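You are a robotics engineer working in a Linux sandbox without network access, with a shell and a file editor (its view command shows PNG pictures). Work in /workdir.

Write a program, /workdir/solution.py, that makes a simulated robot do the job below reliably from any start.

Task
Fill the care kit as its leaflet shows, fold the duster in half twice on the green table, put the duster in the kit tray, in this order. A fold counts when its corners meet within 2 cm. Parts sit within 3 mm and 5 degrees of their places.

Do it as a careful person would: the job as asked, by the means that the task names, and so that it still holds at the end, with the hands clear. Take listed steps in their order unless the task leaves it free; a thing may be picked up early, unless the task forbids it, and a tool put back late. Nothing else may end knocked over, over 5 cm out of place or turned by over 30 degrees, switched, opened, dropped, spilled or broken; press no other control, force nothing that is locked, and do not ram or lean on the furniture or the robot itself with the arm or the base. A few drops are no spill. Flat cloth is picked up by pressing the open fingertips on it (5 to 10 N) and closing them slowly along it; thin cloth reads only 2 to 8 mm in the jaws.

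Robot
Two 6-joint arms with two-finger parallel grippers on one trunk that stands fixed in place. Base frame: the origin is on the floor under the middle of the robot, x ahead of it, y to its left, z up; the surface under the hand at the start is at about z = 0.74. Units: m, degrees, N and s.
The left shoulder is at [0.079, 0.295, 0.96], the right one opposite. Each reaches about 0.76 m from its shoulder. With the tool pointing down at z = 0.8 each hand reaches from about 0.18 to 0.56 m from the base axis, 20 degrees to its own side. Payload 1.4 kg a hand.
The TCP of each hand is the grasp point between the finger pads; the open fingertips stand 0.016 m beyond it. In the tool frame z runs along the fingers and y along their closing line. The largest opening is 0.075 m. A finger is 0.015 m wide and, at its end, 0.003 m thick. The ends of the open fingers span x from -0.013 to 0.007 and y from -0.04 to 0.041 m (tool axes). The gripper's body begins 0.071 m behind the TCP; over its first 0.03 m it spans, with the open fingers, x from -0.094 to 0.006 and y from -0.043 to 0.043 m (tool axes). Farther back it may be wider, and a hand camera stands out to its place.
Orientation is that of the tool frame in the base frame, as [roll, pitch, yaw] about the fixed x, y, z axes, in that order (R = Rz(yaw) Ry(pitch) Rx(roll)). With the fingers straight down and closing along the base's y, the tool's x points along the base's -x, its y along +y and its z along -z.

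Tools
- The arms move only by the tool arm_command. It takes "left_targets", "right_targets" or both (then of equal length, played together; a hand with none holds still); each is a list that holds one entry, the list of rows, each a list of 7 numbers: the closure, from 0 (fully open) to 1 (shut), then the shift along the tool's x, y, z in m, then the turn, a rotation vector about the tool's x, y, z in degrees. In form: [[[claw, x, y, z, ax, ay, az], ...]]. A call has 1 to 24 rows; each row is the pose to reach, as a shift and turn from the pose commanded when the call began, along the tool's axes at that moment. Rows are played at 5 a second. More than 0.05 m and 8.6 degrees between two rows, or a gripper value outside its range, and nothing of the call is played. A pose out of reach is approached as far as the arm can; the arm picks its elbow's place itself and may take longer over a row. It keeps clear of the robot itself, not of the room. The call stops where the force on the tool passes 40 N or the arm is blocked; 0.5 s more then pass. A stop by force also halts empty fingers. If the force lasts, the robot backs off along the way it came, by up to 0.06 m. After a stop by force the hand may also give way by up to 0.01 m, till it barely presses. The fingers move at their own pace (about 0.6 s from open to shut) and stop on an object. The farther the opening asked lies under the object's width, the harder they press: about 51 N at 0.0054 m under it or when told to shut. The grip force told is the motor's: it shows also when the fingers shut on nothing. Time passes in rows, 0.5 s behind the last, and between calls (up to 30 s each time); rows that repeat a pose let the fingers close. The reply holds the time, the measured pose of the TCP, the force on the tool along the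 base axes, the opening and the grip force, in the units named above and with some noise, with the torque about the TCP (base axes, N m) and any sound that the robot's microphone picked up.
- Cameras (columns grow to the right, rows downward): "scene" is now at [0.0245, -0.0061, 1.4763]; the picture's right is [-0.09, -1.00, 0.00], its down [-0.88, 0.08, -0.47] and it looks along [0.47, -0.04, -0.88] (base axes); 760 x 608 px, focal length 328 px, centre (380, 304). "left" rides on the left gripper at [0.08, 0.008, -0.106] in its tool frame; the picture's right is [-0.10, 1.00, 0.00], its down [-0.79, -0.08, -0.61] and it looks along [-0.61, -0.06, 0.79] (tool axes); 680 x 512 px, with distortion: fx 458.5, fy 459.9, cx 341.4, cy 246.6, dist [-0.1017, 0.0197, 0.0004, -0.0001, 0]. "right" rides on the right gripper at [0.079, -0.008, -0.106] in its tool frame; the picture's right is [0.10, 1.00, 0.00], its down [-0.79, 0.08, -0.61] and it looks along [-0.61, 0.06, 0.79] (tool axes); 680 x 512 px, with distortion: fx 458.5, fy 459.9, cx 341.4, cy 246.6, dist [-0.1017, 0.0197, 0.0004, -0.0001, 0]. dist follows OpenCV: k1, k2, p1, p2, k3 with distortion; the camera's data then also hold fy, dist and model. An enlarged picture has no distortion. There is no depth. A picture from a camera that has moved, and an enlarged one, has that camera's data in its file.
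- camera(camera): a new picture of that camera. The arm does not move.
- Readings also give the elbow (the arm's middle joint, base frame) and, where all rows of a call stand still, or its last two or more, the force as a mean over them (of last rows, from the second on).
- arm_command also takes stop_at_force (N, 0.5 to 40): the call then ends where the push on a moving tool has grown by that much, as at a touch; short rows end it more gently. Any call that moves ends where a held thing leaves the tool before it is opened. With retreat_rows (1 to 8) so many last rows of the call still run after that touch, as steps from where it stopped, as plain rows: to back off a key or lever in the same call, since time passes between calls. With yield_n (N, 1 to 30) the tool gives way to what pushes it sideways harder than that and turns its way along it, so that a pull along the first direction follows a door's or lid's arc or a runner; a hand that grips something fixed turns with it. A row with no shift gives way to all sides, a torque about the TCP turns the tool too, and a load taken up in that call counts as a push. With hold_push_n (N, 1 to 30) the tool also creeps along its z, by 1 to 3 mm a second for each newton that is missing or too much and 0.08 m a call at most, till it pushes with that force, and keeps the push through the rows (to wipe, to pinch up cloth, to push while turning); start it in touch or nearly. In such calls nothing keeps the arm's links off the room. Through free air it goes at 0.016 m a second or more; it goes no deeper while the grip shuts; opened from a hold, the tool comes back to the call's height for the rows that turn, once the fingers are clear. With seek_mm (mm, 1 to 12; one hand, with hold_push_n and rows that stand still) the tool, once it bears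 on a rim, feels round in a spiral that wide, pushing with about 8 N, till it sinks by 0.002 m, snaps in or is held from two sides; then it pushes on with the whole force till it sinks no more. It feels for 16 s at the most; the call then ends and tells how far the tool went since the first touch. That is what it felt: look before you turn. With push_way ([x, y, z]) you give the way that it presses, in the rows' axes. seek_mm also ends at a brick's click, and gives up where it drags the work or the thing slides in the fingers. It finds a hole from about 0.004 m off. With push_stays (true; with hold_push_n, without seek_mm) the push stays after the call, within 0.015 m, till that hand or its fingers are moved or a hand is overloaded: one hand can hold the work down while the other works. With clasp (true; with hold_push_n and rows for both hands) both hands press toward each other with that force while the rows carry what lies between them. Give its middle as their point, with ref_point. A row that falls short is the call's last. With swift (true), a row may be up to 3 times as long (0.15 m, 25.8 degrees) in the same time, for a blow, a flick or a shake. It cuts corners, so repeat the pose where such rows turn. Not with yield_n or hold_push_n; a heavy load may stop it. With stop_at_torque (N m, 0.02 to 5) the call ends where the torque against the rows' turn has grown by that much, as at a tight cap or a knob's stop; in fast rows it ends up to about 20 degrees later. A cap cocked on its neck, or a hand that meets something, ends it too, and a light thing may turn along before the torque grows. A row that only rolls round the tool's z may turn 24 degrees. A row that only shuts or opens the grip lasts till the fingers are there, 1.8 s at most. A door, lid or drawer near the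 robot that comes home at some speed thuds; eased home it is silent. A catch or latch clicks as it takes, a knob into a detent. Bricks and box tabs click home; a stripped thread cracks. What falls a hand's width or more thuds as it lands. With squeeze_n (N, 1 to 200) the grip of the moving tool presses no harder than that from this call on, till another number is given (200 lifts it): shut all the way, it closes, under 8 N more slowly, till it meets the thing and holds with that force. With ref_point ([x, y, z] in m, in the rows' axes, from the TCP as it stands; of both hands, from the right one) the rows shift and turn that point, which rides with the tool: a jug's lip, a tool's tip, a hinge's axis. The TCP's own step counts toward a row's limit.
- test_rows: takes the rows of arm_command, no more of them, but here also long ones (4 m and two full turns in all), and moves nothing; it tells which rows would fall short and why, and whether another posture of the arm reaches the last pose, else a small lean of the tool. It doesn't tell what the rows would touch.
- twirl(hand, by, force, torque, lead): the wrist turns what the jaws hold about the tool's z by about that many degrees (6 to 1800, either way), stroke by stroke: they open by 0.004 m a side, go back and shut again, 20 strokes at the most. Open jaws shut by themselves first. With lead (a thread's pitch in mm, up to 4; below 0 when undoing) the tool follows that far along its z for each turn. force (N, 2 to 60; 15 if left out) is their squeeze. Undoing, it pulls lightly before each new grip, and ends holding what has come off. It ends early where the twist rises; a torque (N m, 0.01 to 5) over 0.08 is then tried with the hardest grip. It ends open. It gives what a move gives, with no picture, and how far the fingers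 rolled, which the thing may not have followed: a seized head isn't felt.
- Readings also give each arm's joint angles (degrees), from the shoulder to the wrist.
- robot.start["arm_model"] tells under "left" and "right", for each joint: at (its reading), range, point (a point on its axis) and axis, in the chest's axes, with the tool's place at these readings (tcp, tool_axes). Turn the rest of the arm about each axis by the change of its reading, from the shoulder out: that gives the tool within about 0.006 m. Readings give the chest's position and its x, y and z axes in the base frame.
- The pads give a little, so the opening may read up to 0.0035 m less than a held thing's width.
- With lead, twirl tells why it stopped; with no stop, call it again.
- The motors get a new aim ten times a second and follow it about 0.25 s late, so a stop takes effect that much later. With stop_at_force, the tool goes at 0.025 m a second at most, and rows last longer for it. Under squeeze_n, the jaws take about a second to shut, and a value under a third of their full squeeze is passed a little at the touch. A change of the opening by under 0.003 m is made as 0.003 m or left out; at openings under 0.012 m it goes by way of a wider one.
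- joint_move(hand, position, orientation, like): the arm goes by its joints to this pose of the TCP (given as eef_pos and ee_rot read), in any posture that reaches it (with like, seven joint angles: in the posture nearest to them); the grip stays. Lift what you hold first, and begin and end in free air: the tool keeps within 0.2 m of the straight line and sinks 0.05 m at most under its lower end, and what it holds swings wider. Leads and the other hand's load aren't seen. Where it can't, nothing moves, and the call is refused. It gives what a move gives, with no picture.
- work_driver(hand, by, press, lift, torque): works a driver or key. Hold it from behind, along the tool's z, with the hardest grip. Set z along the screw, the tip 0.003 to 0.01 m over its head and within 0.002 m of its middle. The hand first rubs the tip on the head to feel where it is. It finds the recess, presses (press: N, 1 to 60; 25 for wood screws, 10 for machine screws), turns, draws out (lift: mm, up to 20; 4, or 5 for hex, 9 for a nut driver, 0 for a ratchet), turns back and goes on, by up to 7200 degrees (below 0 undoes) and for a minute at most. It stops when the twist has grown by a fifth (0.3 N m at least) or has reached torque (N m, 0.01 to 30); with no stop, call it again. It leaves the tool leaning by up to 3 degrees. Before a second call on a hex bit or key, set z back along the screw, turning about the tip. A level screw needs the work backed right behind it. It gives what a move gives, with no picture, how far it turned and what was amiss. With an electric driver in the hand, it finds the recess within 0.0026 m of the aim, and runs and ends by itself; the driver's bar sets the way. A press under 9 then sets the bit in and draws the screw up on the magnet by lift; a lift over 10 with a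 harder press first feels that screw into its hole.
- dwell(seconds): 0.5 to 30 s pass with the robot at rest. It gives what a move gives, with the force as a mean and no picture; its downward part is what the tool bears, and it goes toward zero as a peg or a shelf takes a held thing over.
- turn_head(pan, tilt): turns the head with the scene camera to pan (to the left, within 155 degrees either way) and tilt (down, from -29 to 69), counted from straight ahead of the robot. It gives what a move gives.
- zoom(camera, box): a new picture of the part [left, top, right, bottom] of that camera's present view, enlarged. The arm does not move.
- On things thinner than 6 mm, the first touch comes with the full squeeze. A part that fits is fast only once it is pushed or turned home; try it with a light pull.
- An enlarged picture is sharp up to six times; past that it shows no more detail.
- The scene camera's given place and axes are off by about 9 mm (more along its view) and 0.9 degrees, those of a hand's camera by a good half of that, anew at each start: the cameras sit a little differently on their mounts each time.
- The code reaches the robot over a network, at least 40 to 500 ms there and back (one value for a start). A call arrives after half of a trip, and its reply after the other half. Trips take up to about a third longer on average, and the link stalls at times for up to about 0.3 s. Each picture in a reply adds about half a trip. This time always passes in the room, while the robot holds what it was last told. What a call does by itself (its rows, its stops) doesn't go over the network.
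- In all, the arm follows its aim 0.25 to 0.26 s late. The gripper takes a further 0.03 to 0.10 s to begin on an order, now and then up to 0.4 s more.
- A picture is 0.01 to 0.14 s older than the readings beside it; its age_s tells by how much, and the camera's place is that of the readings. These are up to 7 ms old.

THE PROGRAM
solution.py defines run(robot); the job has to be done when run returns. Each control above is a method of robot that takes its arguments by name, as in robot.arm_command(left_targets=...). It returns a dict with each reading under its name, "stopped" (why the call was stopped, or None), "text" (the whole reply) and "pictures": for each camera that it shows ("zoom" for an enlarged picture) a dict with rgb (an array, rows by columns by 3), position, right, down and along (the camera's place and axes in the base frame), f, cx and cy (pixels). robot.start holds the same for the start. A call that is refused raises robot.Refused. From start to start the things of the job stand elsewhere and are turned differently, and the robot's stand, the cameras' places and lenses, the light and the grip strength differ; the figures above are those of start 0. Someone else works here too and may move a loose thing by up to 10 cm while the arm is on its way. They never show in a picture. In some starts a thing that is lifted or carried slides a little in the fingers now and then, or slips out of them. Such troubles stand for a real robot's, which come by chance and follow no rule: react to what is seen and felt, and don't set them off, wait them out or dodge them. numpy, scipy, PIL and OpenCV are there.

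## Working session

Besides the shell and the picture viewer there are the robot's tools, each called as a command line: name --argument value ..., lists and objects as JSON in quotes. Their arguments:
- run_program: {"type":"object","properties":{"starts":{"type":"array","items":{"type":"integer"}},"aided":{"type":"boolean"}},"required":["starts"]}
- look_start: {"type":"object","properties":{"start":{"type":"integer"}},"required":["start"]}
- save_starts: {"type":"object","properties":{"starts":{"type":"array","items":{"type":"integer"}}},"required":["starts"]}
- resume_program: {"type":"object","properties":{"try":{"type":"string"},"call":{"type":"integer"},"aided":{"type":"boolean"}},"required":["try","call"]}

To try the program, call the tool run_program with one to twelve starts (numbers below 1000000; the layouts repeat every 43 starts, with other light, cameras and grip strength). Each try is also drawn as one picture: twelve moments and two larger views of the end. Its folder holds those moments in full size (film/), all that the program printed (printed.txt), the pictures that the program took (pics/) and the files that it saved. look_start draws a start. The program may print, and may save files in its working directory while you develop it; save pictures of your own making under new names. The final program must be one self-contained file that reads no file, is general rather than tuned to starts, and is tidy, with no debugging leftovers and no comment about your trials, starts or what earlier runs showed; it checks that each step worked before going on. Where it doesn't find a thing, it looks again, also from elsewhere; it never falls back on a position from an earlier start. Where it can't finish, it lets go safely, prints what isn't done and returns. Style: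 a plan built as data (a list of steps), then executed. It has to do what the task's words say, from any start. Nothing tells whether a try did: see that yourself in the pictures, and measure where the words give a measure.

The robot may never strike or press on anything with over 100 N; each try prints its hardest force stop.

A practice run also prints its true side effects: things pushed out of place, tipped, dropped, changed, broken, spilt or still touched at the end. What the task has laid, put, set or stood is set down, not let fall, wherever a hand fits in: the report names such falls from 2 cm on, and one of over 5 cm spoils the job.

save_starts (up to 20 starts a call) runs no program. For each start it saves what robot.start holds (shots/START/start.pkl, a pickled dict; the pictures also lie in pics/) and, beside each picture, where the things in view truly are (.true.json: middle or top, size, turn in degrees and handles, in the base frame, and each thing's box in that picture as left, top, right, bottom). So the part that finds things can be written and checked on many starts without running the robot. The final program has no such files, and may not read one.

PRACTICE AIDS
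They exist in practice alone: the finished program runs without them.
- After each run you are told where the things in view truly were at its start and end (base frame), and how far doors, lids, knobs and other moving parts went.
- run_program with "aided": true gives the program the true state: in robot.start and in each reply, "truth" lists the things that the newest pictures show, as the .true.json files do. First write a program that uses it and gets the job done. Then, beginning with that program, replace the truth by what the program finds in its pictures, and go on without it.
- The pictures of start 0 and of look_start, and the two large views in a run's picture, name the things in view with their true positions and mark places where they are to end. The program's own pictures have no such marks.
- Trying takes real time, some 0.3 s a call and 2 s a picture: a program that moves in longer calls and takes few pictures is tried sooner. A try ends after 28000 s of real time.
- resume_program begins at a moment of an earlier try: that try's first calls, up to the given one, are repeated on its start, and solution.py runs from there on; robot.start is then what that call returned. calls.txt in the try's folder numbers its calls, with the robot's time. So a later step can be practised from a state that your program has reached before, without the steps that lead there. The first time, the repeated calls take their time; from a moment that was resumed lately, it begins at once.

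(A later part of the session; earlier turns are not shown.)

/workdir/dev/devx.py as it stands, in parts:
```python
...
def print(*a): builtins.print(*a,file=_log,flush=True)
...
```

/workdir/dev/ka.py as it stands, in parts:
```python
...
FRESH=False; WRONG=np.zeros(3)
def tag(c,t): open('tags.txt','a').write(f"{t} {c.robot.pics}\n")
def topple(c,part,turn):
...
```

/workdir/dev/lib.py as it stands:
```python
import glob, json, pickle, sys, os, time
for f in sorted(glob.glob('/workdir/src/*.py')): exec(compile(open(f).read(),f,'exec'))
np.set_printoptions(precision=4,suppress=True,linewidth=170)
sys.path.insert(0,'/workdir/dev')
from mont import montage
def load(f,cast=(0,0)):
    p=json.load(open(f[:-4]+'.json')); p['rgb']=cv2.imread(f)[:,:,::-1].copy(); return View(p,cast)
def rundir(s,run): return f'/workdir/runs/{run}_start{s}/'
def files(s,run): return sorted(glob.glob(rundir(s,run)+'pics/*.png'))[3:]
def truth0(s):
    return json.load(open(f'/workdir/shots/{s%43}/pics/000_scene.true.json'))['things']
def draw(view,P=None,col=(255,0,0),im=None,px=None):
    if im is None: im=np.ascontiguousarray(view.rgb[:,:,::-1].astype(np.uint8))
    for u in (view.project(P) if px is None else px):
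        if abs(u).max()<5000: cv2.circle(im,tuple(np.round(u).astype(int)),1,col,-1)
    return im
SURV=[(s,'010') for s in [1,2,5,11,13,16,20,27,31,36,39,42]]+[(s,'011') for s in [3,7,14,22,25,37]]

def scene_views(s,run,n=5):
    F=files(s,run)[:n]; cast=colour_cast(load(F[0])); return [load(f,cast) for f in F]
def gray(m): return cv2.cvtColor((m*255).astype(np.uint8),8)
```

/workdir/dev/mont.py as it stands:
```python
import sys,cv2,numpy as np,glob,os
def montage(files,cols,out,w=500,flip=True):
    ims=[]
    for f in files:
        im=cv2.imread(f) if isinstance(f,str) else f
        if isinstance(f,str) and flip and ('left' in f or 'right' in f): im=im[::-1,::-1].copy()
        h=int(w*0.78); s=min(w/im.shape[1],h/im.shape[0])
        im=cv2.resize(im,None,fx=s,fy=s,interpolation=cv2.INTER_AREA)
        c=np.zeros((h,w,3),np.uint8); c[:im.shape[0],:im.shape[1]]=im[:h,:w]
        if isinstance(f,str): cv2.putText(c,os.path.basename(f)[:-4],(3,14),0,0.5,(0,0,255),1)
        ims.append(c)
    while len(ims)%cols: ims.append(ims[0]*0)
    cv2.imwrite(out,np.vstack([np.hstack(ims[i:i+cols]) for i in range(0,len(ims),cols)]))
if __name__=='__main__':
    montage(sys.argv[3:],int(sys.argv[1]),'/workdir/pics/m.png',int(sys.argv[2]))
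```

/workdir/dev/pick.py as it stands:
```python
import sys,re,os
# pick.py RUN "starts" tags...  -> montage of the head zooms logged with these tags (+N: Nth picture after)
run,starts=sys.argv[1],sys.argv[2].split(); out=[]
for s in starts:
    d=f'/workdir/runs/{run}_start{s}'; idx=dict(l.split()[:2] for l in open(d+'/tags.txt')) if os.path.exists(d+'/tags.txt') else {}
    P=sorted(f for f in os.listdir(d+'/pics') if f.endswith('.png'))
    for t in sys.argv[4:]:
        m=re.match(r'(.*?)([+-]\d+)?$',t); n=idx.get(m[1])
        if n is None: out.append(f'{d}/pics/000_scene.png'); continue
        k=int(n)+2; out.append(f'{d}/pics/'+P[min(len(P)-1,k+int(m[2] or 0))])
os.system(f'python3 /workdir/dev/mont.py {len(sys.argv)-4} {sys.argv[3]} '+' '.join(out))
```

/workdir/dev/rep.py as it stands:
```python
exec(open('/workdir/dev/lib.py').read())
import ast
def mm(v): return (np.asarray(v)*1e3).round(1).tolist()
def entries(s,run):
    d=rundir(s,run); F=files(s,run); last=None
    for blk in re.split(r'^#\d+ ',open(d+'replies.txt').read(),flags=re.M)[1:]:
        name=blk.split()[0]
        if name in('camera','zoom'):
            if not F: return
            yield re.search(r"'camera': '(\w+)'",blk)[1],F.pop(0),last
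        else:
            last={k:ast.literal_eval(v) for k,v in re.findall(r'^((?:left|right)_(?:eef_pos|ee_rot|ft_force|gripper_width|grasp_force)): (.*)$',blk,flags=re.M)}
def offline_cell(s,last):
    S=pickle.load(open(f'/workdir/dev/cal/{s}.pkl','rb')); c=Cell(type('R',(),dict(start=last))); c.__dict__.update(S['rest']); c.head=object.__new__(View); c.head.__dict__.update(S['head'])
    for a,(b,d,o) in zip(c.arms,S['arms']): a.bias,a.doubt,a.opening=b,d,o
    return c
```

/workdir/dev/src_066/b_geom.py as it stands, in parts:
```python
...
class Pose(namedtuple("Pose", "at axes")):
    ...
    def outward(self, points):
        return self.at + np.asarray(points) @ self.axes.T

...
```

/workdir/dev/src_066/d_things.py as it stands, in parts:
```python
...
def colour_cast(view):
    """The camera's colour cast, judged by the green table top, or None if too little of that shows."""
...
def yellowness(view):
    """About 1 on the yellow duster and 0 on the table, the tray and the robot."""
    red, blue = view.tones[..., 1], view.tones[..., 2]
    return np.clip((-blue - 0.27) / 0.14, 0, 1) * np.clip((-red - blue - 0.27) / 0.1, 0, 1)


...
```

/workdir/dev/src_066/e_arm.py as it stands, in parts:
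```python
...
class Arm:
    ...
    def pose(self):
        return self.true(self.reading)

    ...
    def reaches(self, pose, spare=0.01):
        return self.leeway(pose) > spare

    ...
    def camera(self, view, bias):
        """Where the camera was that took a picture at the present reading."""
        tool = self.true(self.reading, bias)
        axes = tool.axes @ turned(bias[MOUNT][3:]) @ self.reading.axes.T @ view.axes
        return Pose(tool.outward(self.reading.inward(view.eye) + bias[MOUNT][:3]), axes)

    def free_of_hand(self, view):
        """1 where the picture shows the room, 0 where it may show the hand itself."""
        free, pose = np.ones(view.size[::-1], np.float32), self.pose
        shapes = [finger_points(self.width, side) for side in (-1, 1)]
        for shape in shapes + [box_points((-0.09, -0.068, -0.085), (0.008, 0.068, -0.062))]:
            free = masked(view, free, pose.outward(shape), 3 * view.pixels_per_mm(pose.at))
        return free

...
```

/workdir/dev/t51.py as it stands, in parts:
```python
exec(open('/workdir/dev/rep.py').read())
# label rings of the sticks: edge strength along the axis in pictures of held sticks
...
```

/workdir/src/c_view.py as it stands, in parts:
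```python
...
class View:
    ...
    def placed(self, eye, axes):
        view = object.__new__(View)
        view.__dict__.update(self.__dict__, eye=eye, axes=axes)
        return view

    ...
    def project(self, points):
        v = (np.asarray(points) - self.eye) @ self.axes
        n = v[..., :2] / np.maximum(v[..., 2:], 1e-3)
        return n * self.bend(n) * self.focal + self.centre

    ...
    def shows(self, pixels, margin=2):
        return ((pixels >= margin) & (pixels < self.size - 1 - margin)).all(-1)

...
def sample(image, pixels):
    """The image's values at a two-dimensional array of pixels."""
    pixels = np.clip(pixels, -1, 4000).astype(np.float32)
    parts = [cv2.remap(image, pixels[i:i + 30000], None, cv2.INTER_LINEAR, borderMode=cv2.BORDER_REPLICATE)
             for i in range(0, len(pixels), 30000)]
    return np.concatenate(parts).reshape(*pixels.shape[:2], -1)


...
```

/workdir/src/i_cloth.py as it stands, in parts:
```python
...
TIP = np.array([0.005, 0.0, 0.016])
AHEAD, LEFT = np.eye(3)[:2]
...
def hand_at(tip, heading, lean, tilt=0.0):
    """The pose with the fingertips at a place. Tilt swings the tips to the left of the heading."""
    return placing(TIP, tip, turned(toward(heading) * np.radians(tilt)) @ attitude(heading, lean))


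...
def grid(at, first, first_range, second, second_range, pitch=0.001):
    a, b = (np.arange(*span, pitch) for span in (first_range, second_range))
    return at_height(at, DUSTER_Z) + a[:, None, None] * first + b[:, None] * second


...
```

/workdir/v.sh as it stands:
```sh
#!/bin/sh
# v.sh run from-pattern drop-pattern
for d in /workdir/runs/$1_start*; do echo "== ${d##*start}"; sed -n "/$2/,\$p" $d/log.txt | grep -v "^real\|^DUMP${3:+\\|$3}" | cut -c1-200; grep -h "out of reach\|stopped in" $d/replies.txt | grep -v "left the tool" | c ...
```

```bash
cd /workdir && ./v.sh 067 '^V'
```

```text
== 0
V {'end': {'opening': 0.034}, 'stack': {'opening': 0.048}}
   bare 0.0
   pinch [('[3,-1,1]', 1.8, 45), ('[2,0,-2]', 1.8, 51)]
fold1 GAPS [-3,-8] [1,-3] angle -90 sides [321,159,326,155] box 333x164 fill 0.90 at 421,33
   bare 0.017
turned GAPS [4,-5] [5,1] angle -4 sides [160,309,160,327] box 169x326 fill 0.90 at 433,14
   bare 0.013
   edge left [-2,-3,1] corner [-2,-3,0]
   edge right [-1,0,1] corner [-2,-3,0]
   pinch [('[3,-4,0]', 1.8, 51), ('[4,6,-2]', 2.2, 51)]
   left behind left 0.04 [22,-4,20]
   left behind right 0.0 [22,2,18]
  held [[-11,11,4],[1,6,-2]]
   far edge points 17
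  regrip [2.0, 1.5] held [[1,1,24],[2,-5,13]] beside 16.1 far [[1,-11,0],[-6,2,0]] at 65.6 skew -4.4
sides [151,155,158,144] box 167x157 fill 0.88 at 412,-4
  FOLD2 top 36 S 32.3 [[15,-6,-28],[10,7,-27],[8,-8,-16]]
   bare 0.0
   pinch [('[1,5,-3]', 8.5, 14)]
  nipped top 29 S 24.6 [[8,-10,-21],[2,3,-21],[1,-13,-9]]
  up top 117 S 28.5 [[-7,1,-10],[-10,13,-9],[-10,-14,0]]
  across top 107 S 33.6 [[-15,23,-7],[-19,27,-6],[-15,-1,0]]
  laid top 45 S 33.2 [[-17,22,-7],[-21,25,-6],[-16,-1,3]]
sides [157,139,163,135] box 164x163 fill 0.87 at 403,-292
  TRAY top 34 S 32.3 [[-17,20,-6],[-21,24,-5],[-16,-1,3]]
  in tray [-77,-103] [98,73]
== 10
V {'stack': {'opening': 0.032}}
   bare 0.0
   pinch [('[2,0,-1]', 1.9, 58), ('[0,0,-1]', 1.9, 58)]
fold1 GAPS [-4,-6] [0,-5] angle -89 sides [321,158,329,155] box 332x164 fill 0.90 at 423,73
   bare 0.01
turned GAPS [3,-4] [5,2] angle -3 sides [159,317,160,324] box 167x328 fill 0.91 at 482,53
   bare 0.053
   edge left [-2,0,1] corner [-2,0,0]
   edge right [-3,0,1] corner [-2,0,0]
   pinch [('[10,-6,-1]', 3.0, 58), ('[10,9,-1]', 3.0, 58)]
   left behind left 0.0 [24,-5,18]
   left behind right 0.0 [26,4,18]
  held [[-1,13,0],[-1,10,1]]
   far edge points 18
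  regrip [1.9, 1.9] held [[1,14,13],[2,10,11]] beside 17.2 far [[0,-1,0],[2,0,1]] at 57.8 skew 1.3
sides [162,151,174,151] box 174x161 fill 0.92 at 424,48
  FOLD2 top 26 S 20.3 [[10,-13,-12],[12,-12,-11],[5,-7,-10]]
   bare 0.0
   pinch [('[1,-2,-2]', 0.0, 45)]

         ~~~~~~~~~~^^^^^^^^^^^^^^
  File "solution.py", line 1791, in experiment
    whole(c)
    ~~~~~^^^
  File "solution.py", line 1787, in whole
    stow(c); print(shape(c)); T=level_pose(c.tray); state(c,'TRAY',T.outward(COMPARTMENT),.17); P=T.inward(c.rim[0])-COMPARTMENT; print('  in tray',ints(P.min(0)[:2]),ints(P.max(0)[:2]))
    ~~~~^^^
  File "solution.py", line 1666, in stow
    check_hold([arm])
    ~~~~~~~~~~^^^^^^^
  File "solution.py", line 1436, in check_hold
    raise Trouble(f"the duster is not in the {arm.name} hand")
<run_path>.Trouble: the duster is not in the right hand

== 14
V {}
   bare 0.0
   pinch [('[3,0,-1]', 1.8, 56), ('[2,4,-3]', 1.6, 56)]
fold1 GAPS [-2,-7] [-1,-5] angle -89 sides [320,157,329,156] box 164x330 fill 0.91 at 428,66
   bare 0.014
turned GAPS [0,-5] [8,-1] angle -9 sides [160,312,160,320] box 165x321 fill 0.93 at 512,43
   bare 0.04
   edge left [-3,-1,1] corner [-2,-1,0]
   edge right [-4,1,1] corner [-2,-1,0]
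   pinch [('[11,-5,-2]', 4.0, 21), ('[11,10,-2]', 2.9, 56)]
   left behind left 0.0 [23,-6,18]
   left behind right 0.0 [26,1,15]
  held [[0,13,0],[1,8,2]]
   far edge points 12
  regrip [1.8, 1.9] held [[2,15,13],[3,11,12]] beside 16.2 far [[-2,1,0],[2,1,1]] at 58.5 skew -1.1
sides [162,146,179,155] box 179x162 fill 0.88 at 454,38
  FOLD2 top 23 S 24.8 [[3,-16,-15],[8,-18,-15],[5,-7,-10]]
   bare 0.0
   pinch [('[4,5,-4]', 2.2, 28)]
  nipped top 28 S 14.5 [[0,-10,-7],[4,-12,-7],[1,-1,-3]]
  up top 106 S 16.2 [[-4,-13,-2],[1,-16,-2],[-2,-4,-1]]
  across top 102 S 12.4 [[-8,0,-8],[-1,-10,-7],[-4,2,-6]]
  laid top 41 S 14.5 [[-9,3,-6],[-1,-9,-5],[-4,3,-4]]
sides [167,155,162,153] box 163x168 fill 0.89 at 476,-254
  TRAY top 39 S 13.6 [[-9,2,-6],[-1,-9,-5],[-4,2,-4]]
  in tray [-74,-95] [90,73]
== 22
V {'H': 0.07}
   bare 0.0
   pinch [('[2,0,3]', 2.0, 56), ('[2,1,0]', 1.7, 56)]
fold1 GAPS [-1,-7] [-2,-5] angle -90 sides [321,159,328,154] box 333x166 fill 0.89 at 386,69
   bare 0.002
turned GAPS [4,-2] [5,-2] angle -3 sides [159,313,161,325] box 167x326 fill 0.91 at 388,54
   bare 0.0
   edge left [-2,-2,1] corner [-1,-2,0]
   edge right [1,0,1] corner [-1,-2,0]
   pinch [('[2,-6,2]', 3.0, 56), ('[9,11,0]', 5.3, 10)]
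   left behind left 0.0 [22,-4,23]
   left behind right 0.0 [26,3,19]
  held [[0,11,-4],[0,9,0]]
   far edge points 9
  regrip [1.7, 2.0] held [[3,15,11],[3,12,10]] beside 17.1 far [[-8,5,0],[-8,6,1]] at 76.9 skew -27.5
sides [150,161,158,175] box 188x176 fill 0.84 at 358,62
  FOLD2 top 29 S 50.4 [[16,-45,-3],[17,-47,-3],[-1,-5,-1]]
   bare 0.004
   pinch [('[2,3,-2]', 2.0, 26)]
  nipped top 27 S 54.8 [[20,-47,-2],[19,-51,-2],[-1,-6,0]]
  up top 93 S 58.6 [[34,-33,-2],[34,-47,-2],[1,-7,-1]]
  across top 88 S 61.4 [[38,-27,5],[39,-42,20],[3,-11,0]]
  laid top 44 S 62.5 [[37,-26,-1],[39,-48,-1],[3,-11,0]]
sides [162,166,162,170] box 182x183 fill 0.86 at 345,-230
  TRAY top 28 S 62.5 [[37,-26,-1],[39,-48,-1],[3,-10,0]]
  in tray [-84,-97] [104,93]
== 28
V {'H': 0.11}
   bare 0.001
   pinch [('[2,-1,1]', 1.9, 37), ('[0,0,-1]', 1.8, 35)]
fold1 GAPS [-4,-8] [2,-2] angle -89 sides [321,157,326,157] box 164x332 fill 0.90 at 421,21
   bare 0.017
turned GAPS [4,-5] [5,3] angle -4 sides [161,317,161,326] box 167x328 fill 0.90 at 442,-1
   bare 0.015
   edge left [-2,-1,1] corner [0,-1,0]
   edge right [-1,0,1] corner [0,-1,0]
   pinch [('[11,-7,0]', 9.8, 53), ('[8,8,-1]', 3.2, 60)]
   left behind left 0.63 [24,-2,19]
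   left behind right 0.0 [24,2,19]
  held [[-30,2,-19],[-5,9,14]]
   edge left [-6,-10,0] corner [-9,-10,0]
   pinch [('[9,-8,0]', 8.0, 56)]
   left behind left 0.0 [24,-2,18]
   left behind right 0.0 [31,4,27]
  held [[-1,15,-4],[-1,13,5]]
   far edge points 16
  regrip [1.6, 1.7] held [[-12,7,5],[4,24,6]] beside 14.7 far [[-3,-1,0],[1,1,1]] at 54.7 skew 3.4
sides [165,149,183,136] box 182x156 fill 0.89 at 405,-5
  FOLD2 top 27 S 126.7 [[9,-22,0],[13,-20,1],[-103,-70,11]]
   bare 0.0
   pinch [('[2,4,-2]', 1.7, 59)]
  nipped top 36 S 123.9 [[14,-21,0],[17,-20,1],[-89,-84,5]]
  up top 121 S 127.6 [[10,-26,0],[13,-25,1],[-104,-59,39]]
  across top 113 S 128.2 [[13,-18,-21],[18,-21,-20],[-99,-67,5]]
  laid top 44 S 134.8 [[22,-18,-8],[27,-21,-7],[-85,-96,-6]]
sides [171,135,181,144] box 165x183 fill 0.86 at 394,-289
  TRAY top 29 S 133.5 [[20,-19,-9],[25,-22,-8],[-88,-93,-7]]
  in tray [-86,-91] [79,95]
== 9
V {'stack': {'opening': 0.026}}
   bare 0.0
   pinch [('[3,-1,0]', 2.0, 35), ('[2,4,-2]', 1.8, 39)]
fold1 GAPS [-4,-5] [-1,-4] angle -90 sides [319,160,328,158] box 330x167 fill 0.89 at 419,138
   bare 0.004
turned GAPS [0,-8] [6,1] angle -4 sides [159,315,160,323] box 165x328 fill 0.91 at 497,120
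   bare 0.032
   edge left [0,-2,1] corner [1,-2,0]
   edge right [-3,0,1] corner [1,-2,0]
   pinch [('[10,-5,0]', 2.7, 58), ('[9,10,-2]', 7.7, 55)]
   left behind left 0.0 [24,-5,21]
   left behind right 0.0 [25,3,14]
  held [[-2,16,-1],[-2,7,3]]
   far edge points 16
  regrip [2.0, 1.9] held [[-1,19,15],[-1,6,19]] beside 17.0 far [[-2,-3,0],[-1,1,1]] at 59.6 skew 1.4
sides [161,157,170,153] box 172x164 fill 0.89 at 449,123
  FOLD2 top 27 S 23.6 [[10,-13,-17],[11,-8,-16],[9,-10,-4]]
   bare 0.0
   pinch [('[0,-1,-3]', 0.0, 44)]

         ~~~~~~~~~~^^^^^^^^^^^^^^
  File "solution.py", line 1791, in experiment
    whole(c)
    ~~~~~^^^
  File "solution.py", line 1787, in whole
    stow(c); print(shape(c)); T=level_pose(c.tray); state(c,'TRAY',T.outward(COMPARTMENT),.17); P=T.inward(c.rim[0])-COMPARTMENT; print('  in tray',ints(P.min(0)[:2]),ints(P.max(0)[:2]))
    ~~~~^^^
  File "solution.py", line 1666, in stow
    check_hold([arm])
    ~~~~~~~~~~^^^^^^^
  File "solution.py", line 1436, in check_hold
    raise Trouble(f"the duster is not in the {arm.name} hand")
<run_path>.Trouble: the duster is not in the right hand

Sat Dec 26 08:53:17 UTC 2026
```

```bash
cd /workdir && python3 dev/pick.py 067 "10 14 22 28 9" 400 lefthover0 leftlift0 far FOLD2 nip
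```

```text
(no output)
```

View /workdir/pics/m.png

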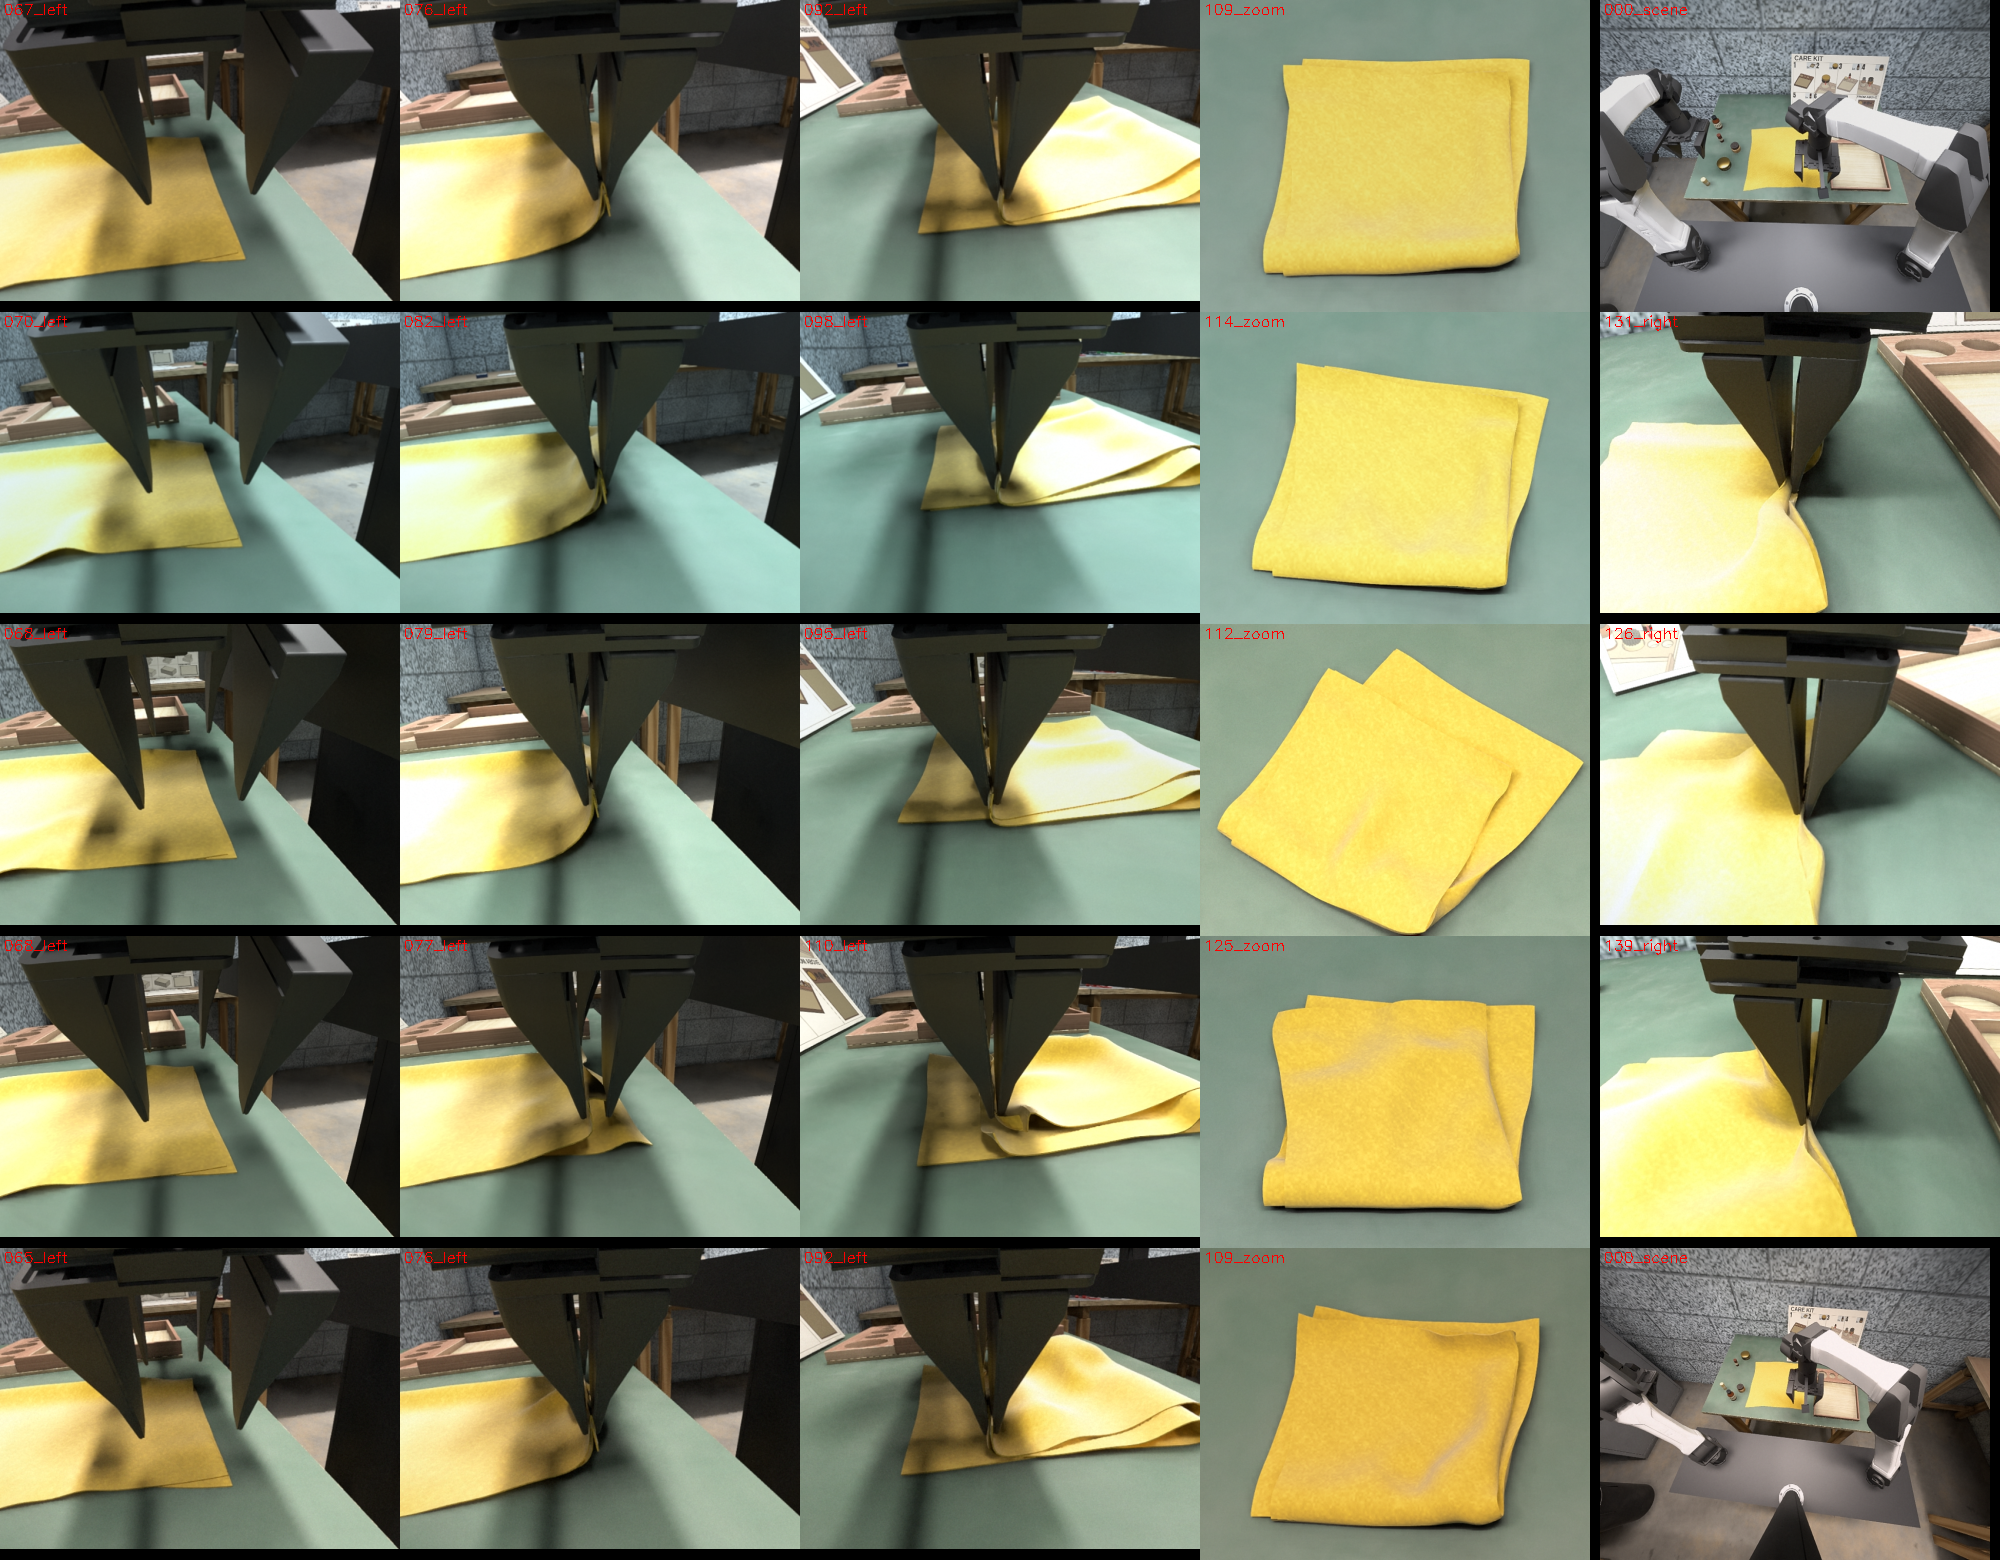

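```bash
cd /workdir && cat > dev/t60.py <<'E'
exec(open('/workdir/dev/rep.py').read())
def ints(v): return str((np.asarray(v)*1e3).round().astype(int).tolist()).replace(' ','')
out=[]
for s in (22,14,0):
    d=rundir(s,'067'); k=int(dict(l.split() for l in open(d+'tags.txt'))['far']); E=list(entries(s,'067')); cam,f,last=E[k-1]
    c=offline_cell(s,last); a=c.left; v=load(f,c.casts['left']); v=v.placed(*a.camera(v,a.bias))
    im=np.where(a.free_of_hand(v)>.5,yellowness(v),np.nan).astype(np.float32)
    g=gray(np.nan_to_num(im,nan=.5)); out+=[cv2.imread(f),g]
    tip=a.pose.outward(TIP); S=grid(tip,-AHEAD,(-.1,.06),-LEFT,(-.06,.14),.0004); p=v.project(S)
    out.append(gray(np.nan_to_num(np.where(v.shows(p),sample(im,p)[...,0],np.nan),nan=.5)))
for i,o in enumerate(out): cv2.imwrite(f'/tmp/o{i}.png',o)
os.system('python3 dev/mont.py 3 500 '+' '.join(f'/tmp/o{i}.png' for i in range(len(out))))
c=offline_cell(14,last)
for tx,ty in ((.485,.03),(.535,-.07),(.535,.08),(.585,-.12),(.585,.08),(.635,-.07),(.635,.08)):
    y=max(0,ty+.025)-.012
    row=[]
    for x in (.34,.38,.42,.46,.50,.54):
        for arm in c.arms:
            row.append('/'.join(str(next((t for t in range(-45,46,3) if arm.reaches(hand_at(np.array([x,y+.056*arm.side,.748]),-90*arm.side,L,t*arm.side),.012)),99)) for L in (28,38))+(' |' if arm is c.right else ''))
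    print(tx,ty,' '.join(row))
E
python3 dev/t60.py
```

```text
Traceback (most recent call last):
  File "/workdir/dev/t60.py", line 6, in <module>
    c=offline_cell(s,last); a=c.left; v=load(f,c.casts['left']); v=v.placed(*a.camera(v,a.bias))
                                               ~~~~~~~^^^^^^^^
KeyError: 'left'
```

View /workdir/pics/m.png

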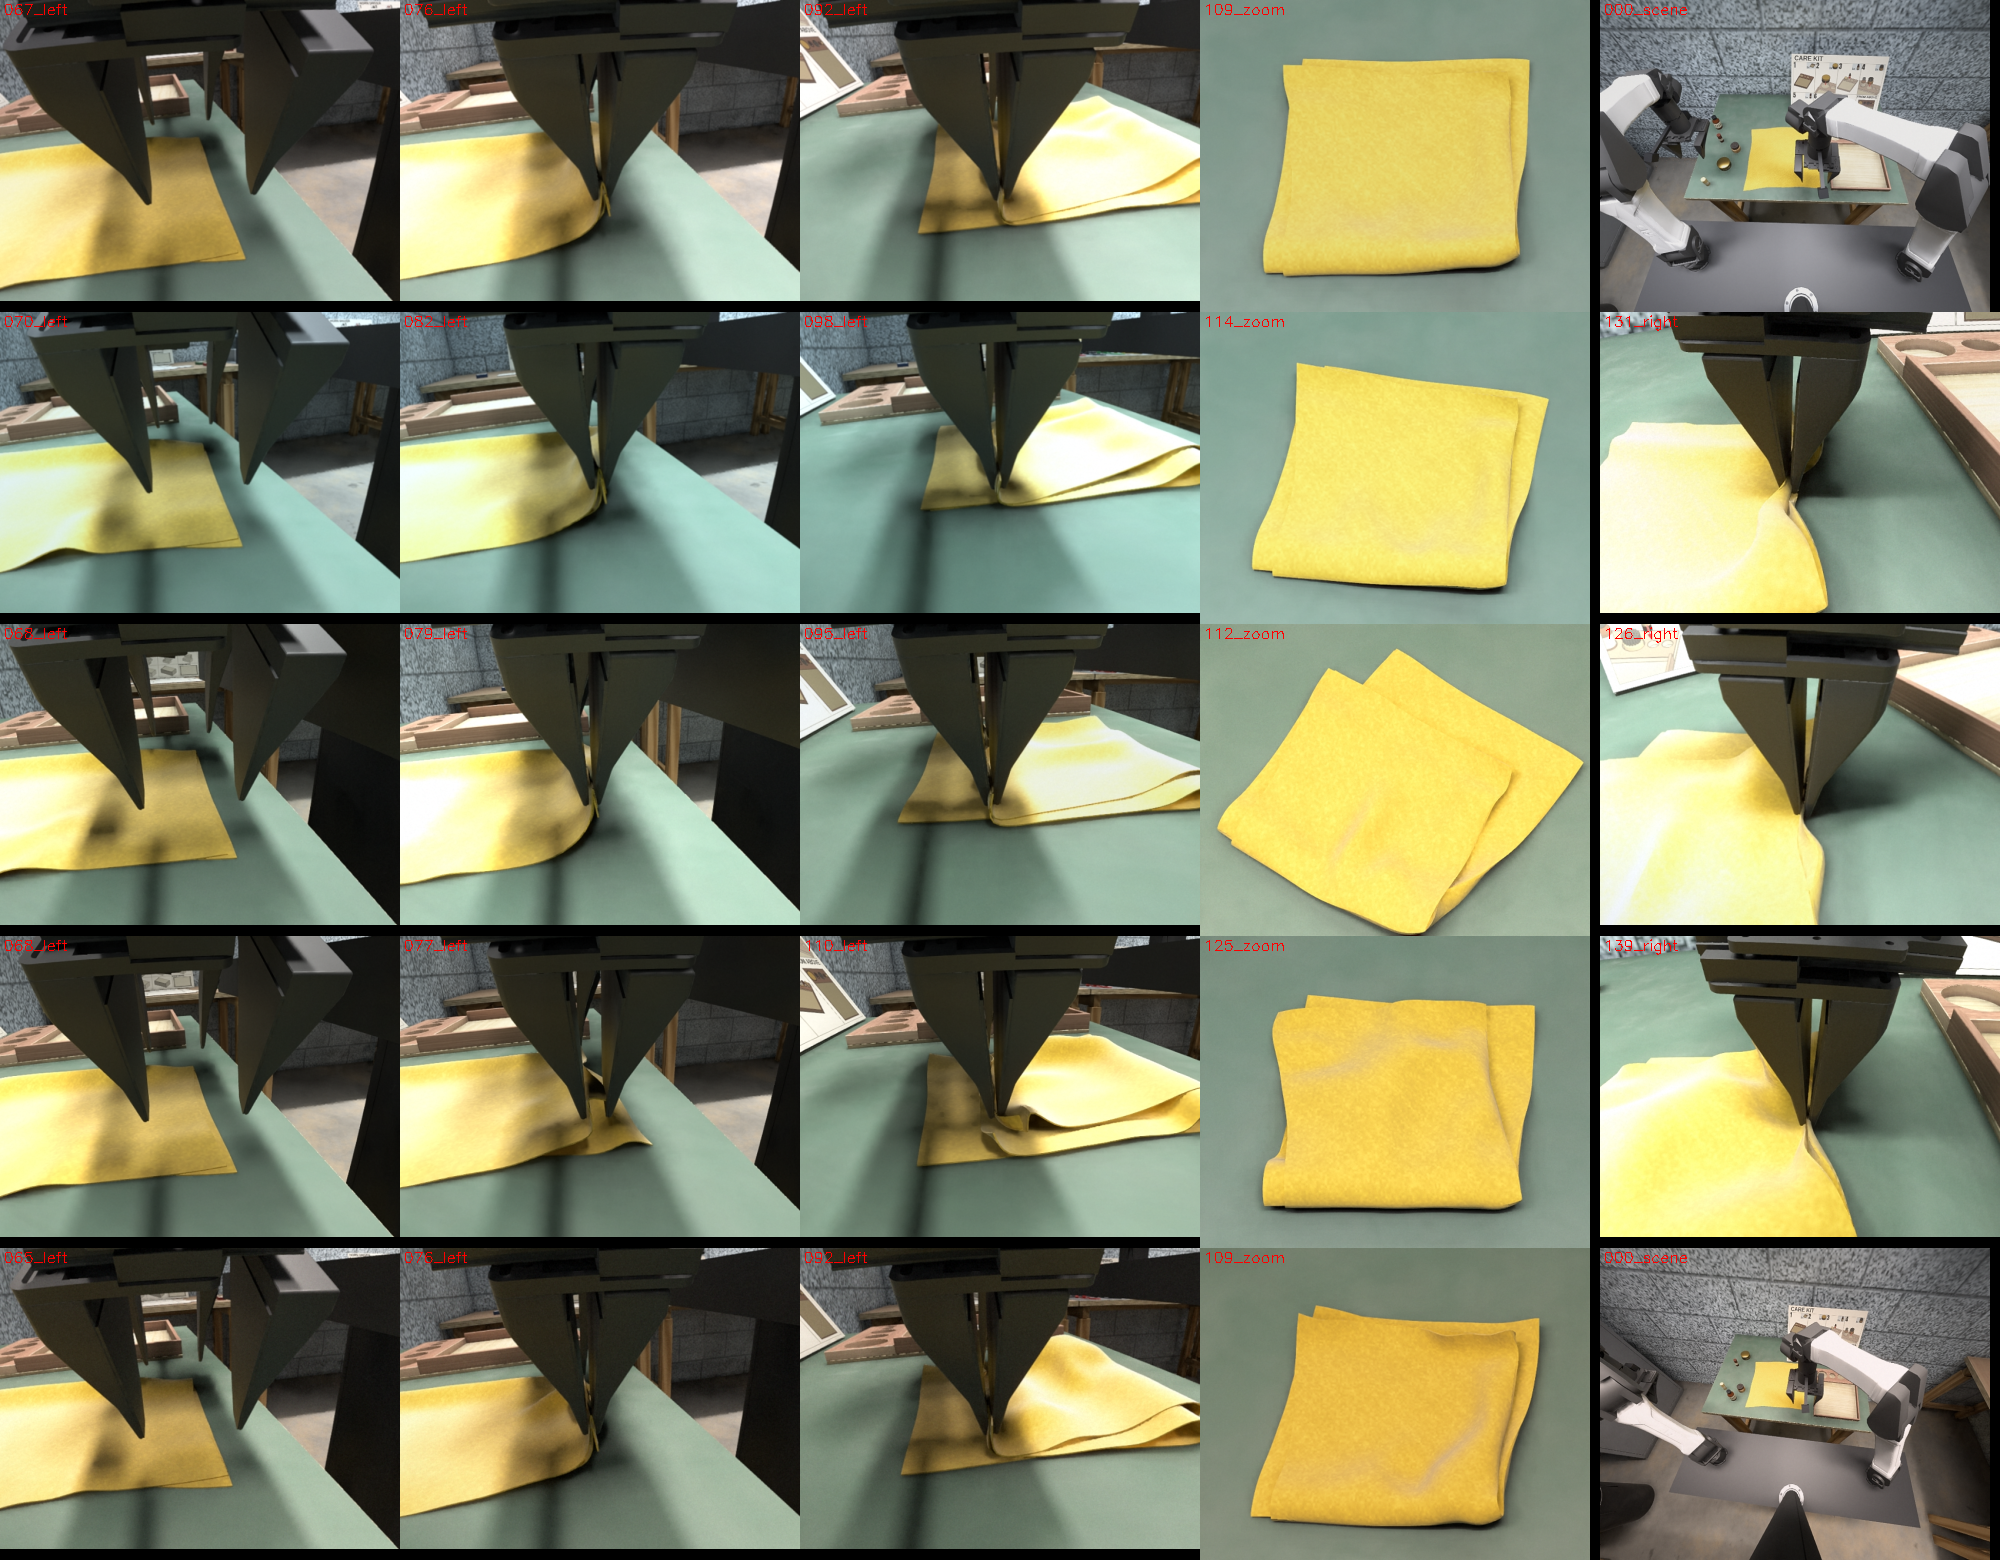

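```bash
cd /workdir && sed -i "s/v=load(f,c.casts\['left'\])/cast=c.casts.get('left',colour_cast(load([e[1] for e in E if e[0]=='left'][0]))); print(s,cast,c.casts); v=load(f,cast)/" dev/t60.py && python3 dev/t60.py; ls -la dev/cal
```

```text
22 [-0.0603 -0.0028] {'scene': array([ 0.0002, -0.0268])}
14 [-0.1193  0.0563] {'scene': array([-0.0505,  0.0415])}
0 [-0.0236  0.0477] {'scene': array([-0.0292,  0.0415])}
0.485 0.03 -42/-45 -45/-45 | -36/-39 -33/-42 | -30/-33 -24/-30 | -21/-24 -15/-21 | -12/-15 -6/-12 | -3/-6 3/0 |
0.535 -0.07 -42/-45 -45/-45 | -36/-42 -39/-42 | -27/-33 -30/-33 | -18/-21 -18/-24 | -9/-12 -9/-15 | 0/-3 0/-6 |
0.535 0.08 -42/-45 -39/-45 | -36/-39 -27/-36 | -30/-30 -18/-27 | -21/-24 -9/-15 | -12/-15 0/-6 | -3/-6 9/3 |
0.585 -0.12 -42/-45 -45/-45 | -36/-42 -39/-42 | -27/-33 -30/-33 | -18/-21 -18/-24 | -9/-12 -9/-15 | 0/-3 0/-6 |
0.585 0.08 -42/-45 -39/-45 | -36/-39 -27/-36 | -30/-30 -18/-27 | -21/-24 -9/-15 | -12/-15 0/-6 | -3/-6 9/3 |
0.635 -0.07 -42/-45 -45/-45 | -36/-42 -39/-42 | -27/-33 -30/-33 | -18/-21 -18/-24 | -9/-12 -9/-15 | 0/-3 0/-6 |
0.635 0.08 -42/-45 -39/-45 | -36/-39 -27/-36 | -30/-30 -18/-27 | -21/-24 -9/-15 | -12/-15 0/-6 | -3/-6 9/3 |
total 376
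drwxr-xr-x 2 agent agent  4096 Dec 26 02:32 .
drwxr-xr-x 5 agent agent  4096 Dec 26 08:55 ..
-rw-r--r-- 1 agent agent 22145 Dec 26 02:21 0.pkl
-rw-r--r-- 1 agent agent 26210 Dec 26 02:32 10.pkl
-rw-r--r-- 1 agent agent 26210 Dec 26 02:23 11.pkl
-rw-r--r-- 1 agent agent 26162 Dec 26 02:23 14.pkl
-rw-r--r-- 1 agent agent 22224 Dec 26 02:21 20.pkl
-rw-r--r-- 1 agent agent 26210 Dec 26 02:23 22.pkl
-rw-r--r-- 1 agent agent 22166 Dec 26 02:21 26.pkl
-rw-r--r-- 1 agent agent 22145 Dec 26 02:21 28.pkl
-rw-r--r-- 1 agent agent 26162 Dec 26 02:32 29.pkl
-rw-r--r-- 1 agent agent 26162 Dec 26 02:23 3.pkl
-rw-r--r-- 1 agent agent 22262 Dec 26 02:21 30.pkl
-rw-r--r-- 1 agent agent 26210 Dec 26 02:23 33.pkl
-rw-r--r-- 1 agent agent 22193 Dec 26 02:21 8.pkl
-rw-r--r-- 1 agent agent 26210 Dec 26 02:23 9.pkl
```

View /workdir/pics/m.png

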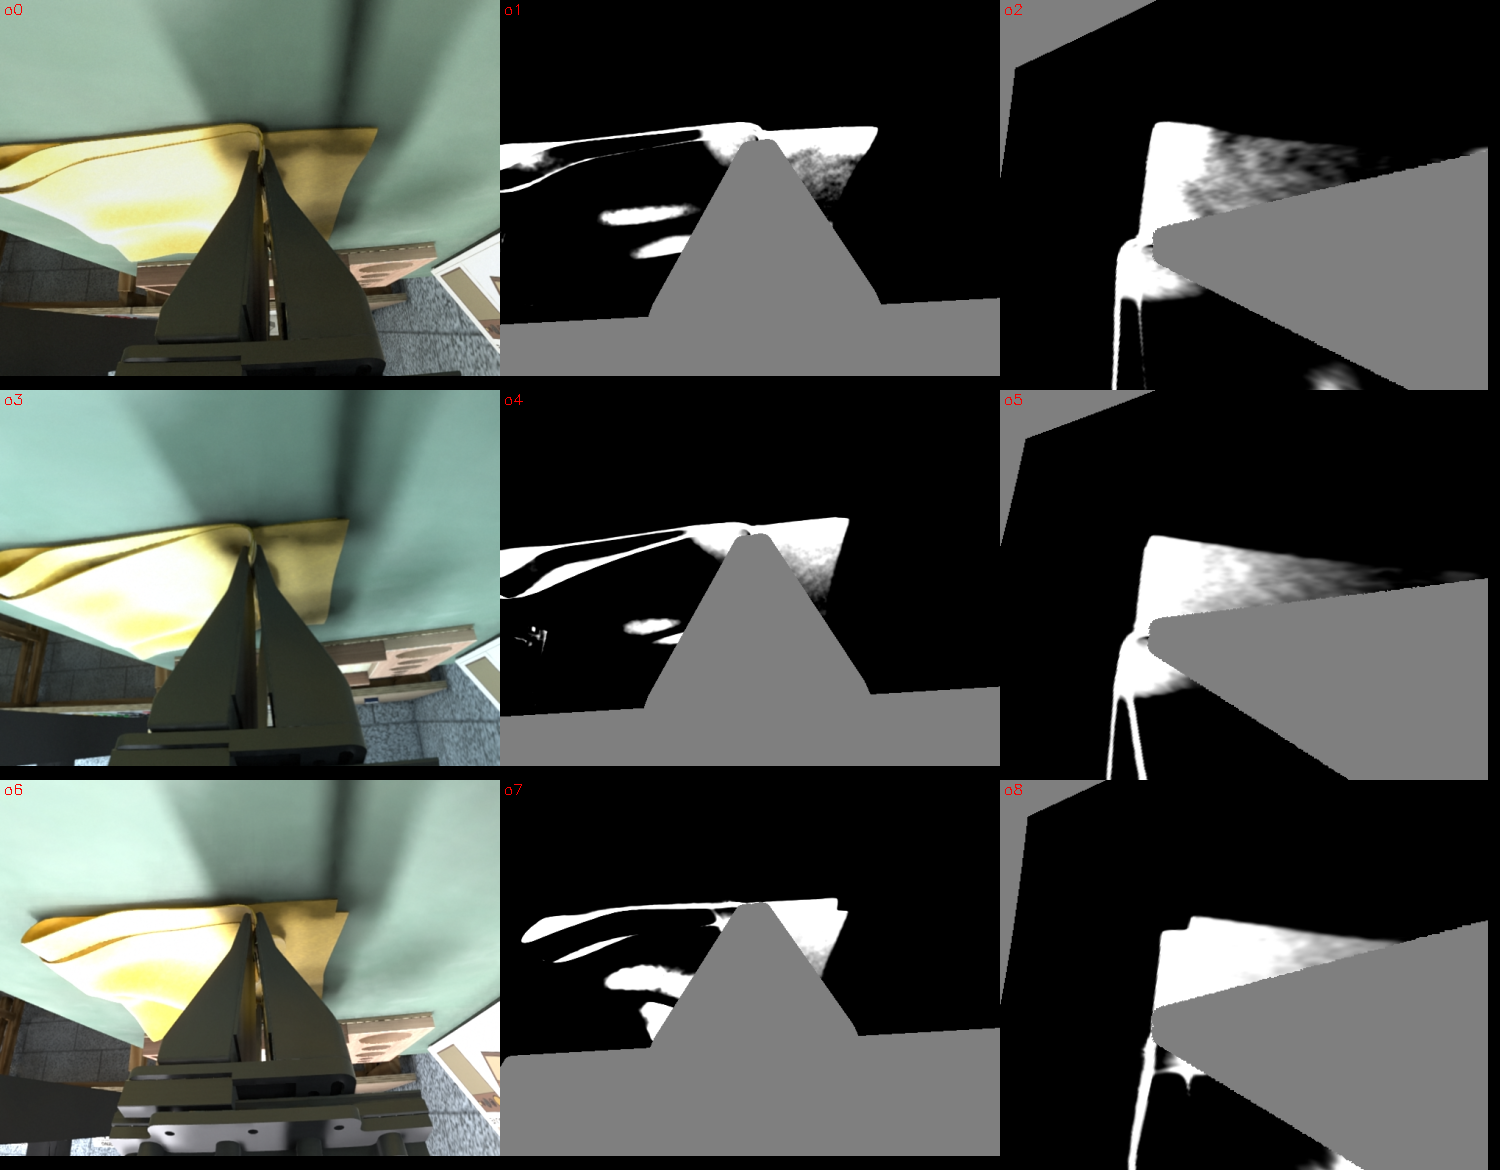

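```bash
cd /workdir && python3 - <<'E'
exec(open('/workdir/dev/rep.py').read())
for s in (22,14,0,9,10,28):
    d=rundir(s,'067'); T=dict(l.split() for l in open(d+'tags.txt')); E=list(entries(s,'067'))
    for t in ('far','leftlift0','rightlift0','righthover0'):
        cam,f,last=E[int(T[t])-1]; c=offline_cell(s,last); a=getattr(c,cam); v=load(f); cast=colour_cast(v); v=load(f,cast if cast is not None else (0,0)); v=v.placed(*a.camera(v,a.bias))
        S=grid(a.pose.outward(TIP),AHEAD,(-.04,.08),-LEFT*a.side,(-.03,.1),.001); p=v.project(S); ok=v.shows(p)&(sample(a.free_of_hand(v),p)[...,0]>.5)
        w=sample(v.tones,p)[ok]; w=w[:,1]-w[:,2]; print(s,t,None if cast is None else cast.round(2),np.histogram(w,[-1,-.1,-.05,0,.05,.1,.15,.2,.25,.3,.4,.6,3])[0]*100//len(w))
E
python3 dev/pick.py 067 "14 22 0" 330 nip nipped up across laid TRAY
```

```text
22 far [-0.05  0.  ] [ 0  0 36 18  1  4  2  1  0  1  2 29]
22 leftlift0 [-0.05 -0.  ] [ 0  0 29  6  0  0  0  0  3  6 13 37]
22 rightlift0 [-0.03  0.02] [ 0  0 14 20  2  1  1  2  3  5 17 29]
22 righthover0 [-0.04  0.02] [ 0  0 18 14  2  1  0  0  0  0  9 49]
14 far [-0.12  0.06] [ 0  0 48 14  0  0  1  2  1  2  3 24]
14 leftlift0 [-0.12  0.06] [ 0  0 24 10  0  0  0  0  1  5 23 33]
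14 rightlift0 [-0.03  0.02] [ 0  0 11 19  3  2  1  1  0  2 24 32]
14 righthover0 [-0.03  0.02] [ 0  0 10 14  2  1  0  0  0  0  6 61]
0 far [-0.02  0.04] [ 0  0 44 22  6  1  0  0  0  1  2 18]
0 leftlift0 [-0.02  0.05] [ 0  0 23 10  1  0  0  1  6  8 14 33]
0 rightlift0 [0.02 0.  ] [ 0  0 10 20  4  2  2  3  2  4 21 27]
0 righthover0 [0.02 0.  ] [ 0  0  9 20  2  1  0  0  0  3 12 47]
9 far [ 0.   -0.02] [ 0  0 24 24  0  0  0  0  0  0  6 41]
9 leftlift0 [ 0.01 -0.01] [ 0  0 15 19  1  0  0  0  0  0 11 49]
9 rightlift0 [ 0.05 -0.04] [ 0  0  9 17  4  2  3  2  1  5 24 27]
9 righthover0 [ 0.05 -0.04] [ 0  0 12 11  2  1  0  0  0  1 10 59]
10 far [-0.02  0.03] [ 0  0 41 20  0  3  2  1  1  1  2 25]
10 leftlift0 [-0.01  0.04] [ 0  0 21 13  0  0  0  0  0  8 17 37]
10 rightlift0 [-0.05  0.06] [ 0  0 10 16  4  2  2  3  3  6 23 26]
10 righthover0 [-0.05  0.06] [ 0  0 11 13  2  1  1  1  0  0  9 57]
28 far [-0.03 -0.01] [ 0  0 28 17  1  1  1  1  2  2  5 37]
28 leftlift0 [-0.02 -0.  ] [ 0  0 18 10  1  0  0  0  0  0 20 46]
28 rightlift0 [-0.03 -0.01] [ 0  0 14 21  3  2  1  0  1  7 26 20]
28 righthover0 [-0.03 -0.01] [ 0  0 16 11  2  1  1  0  0  0  6 57]
```

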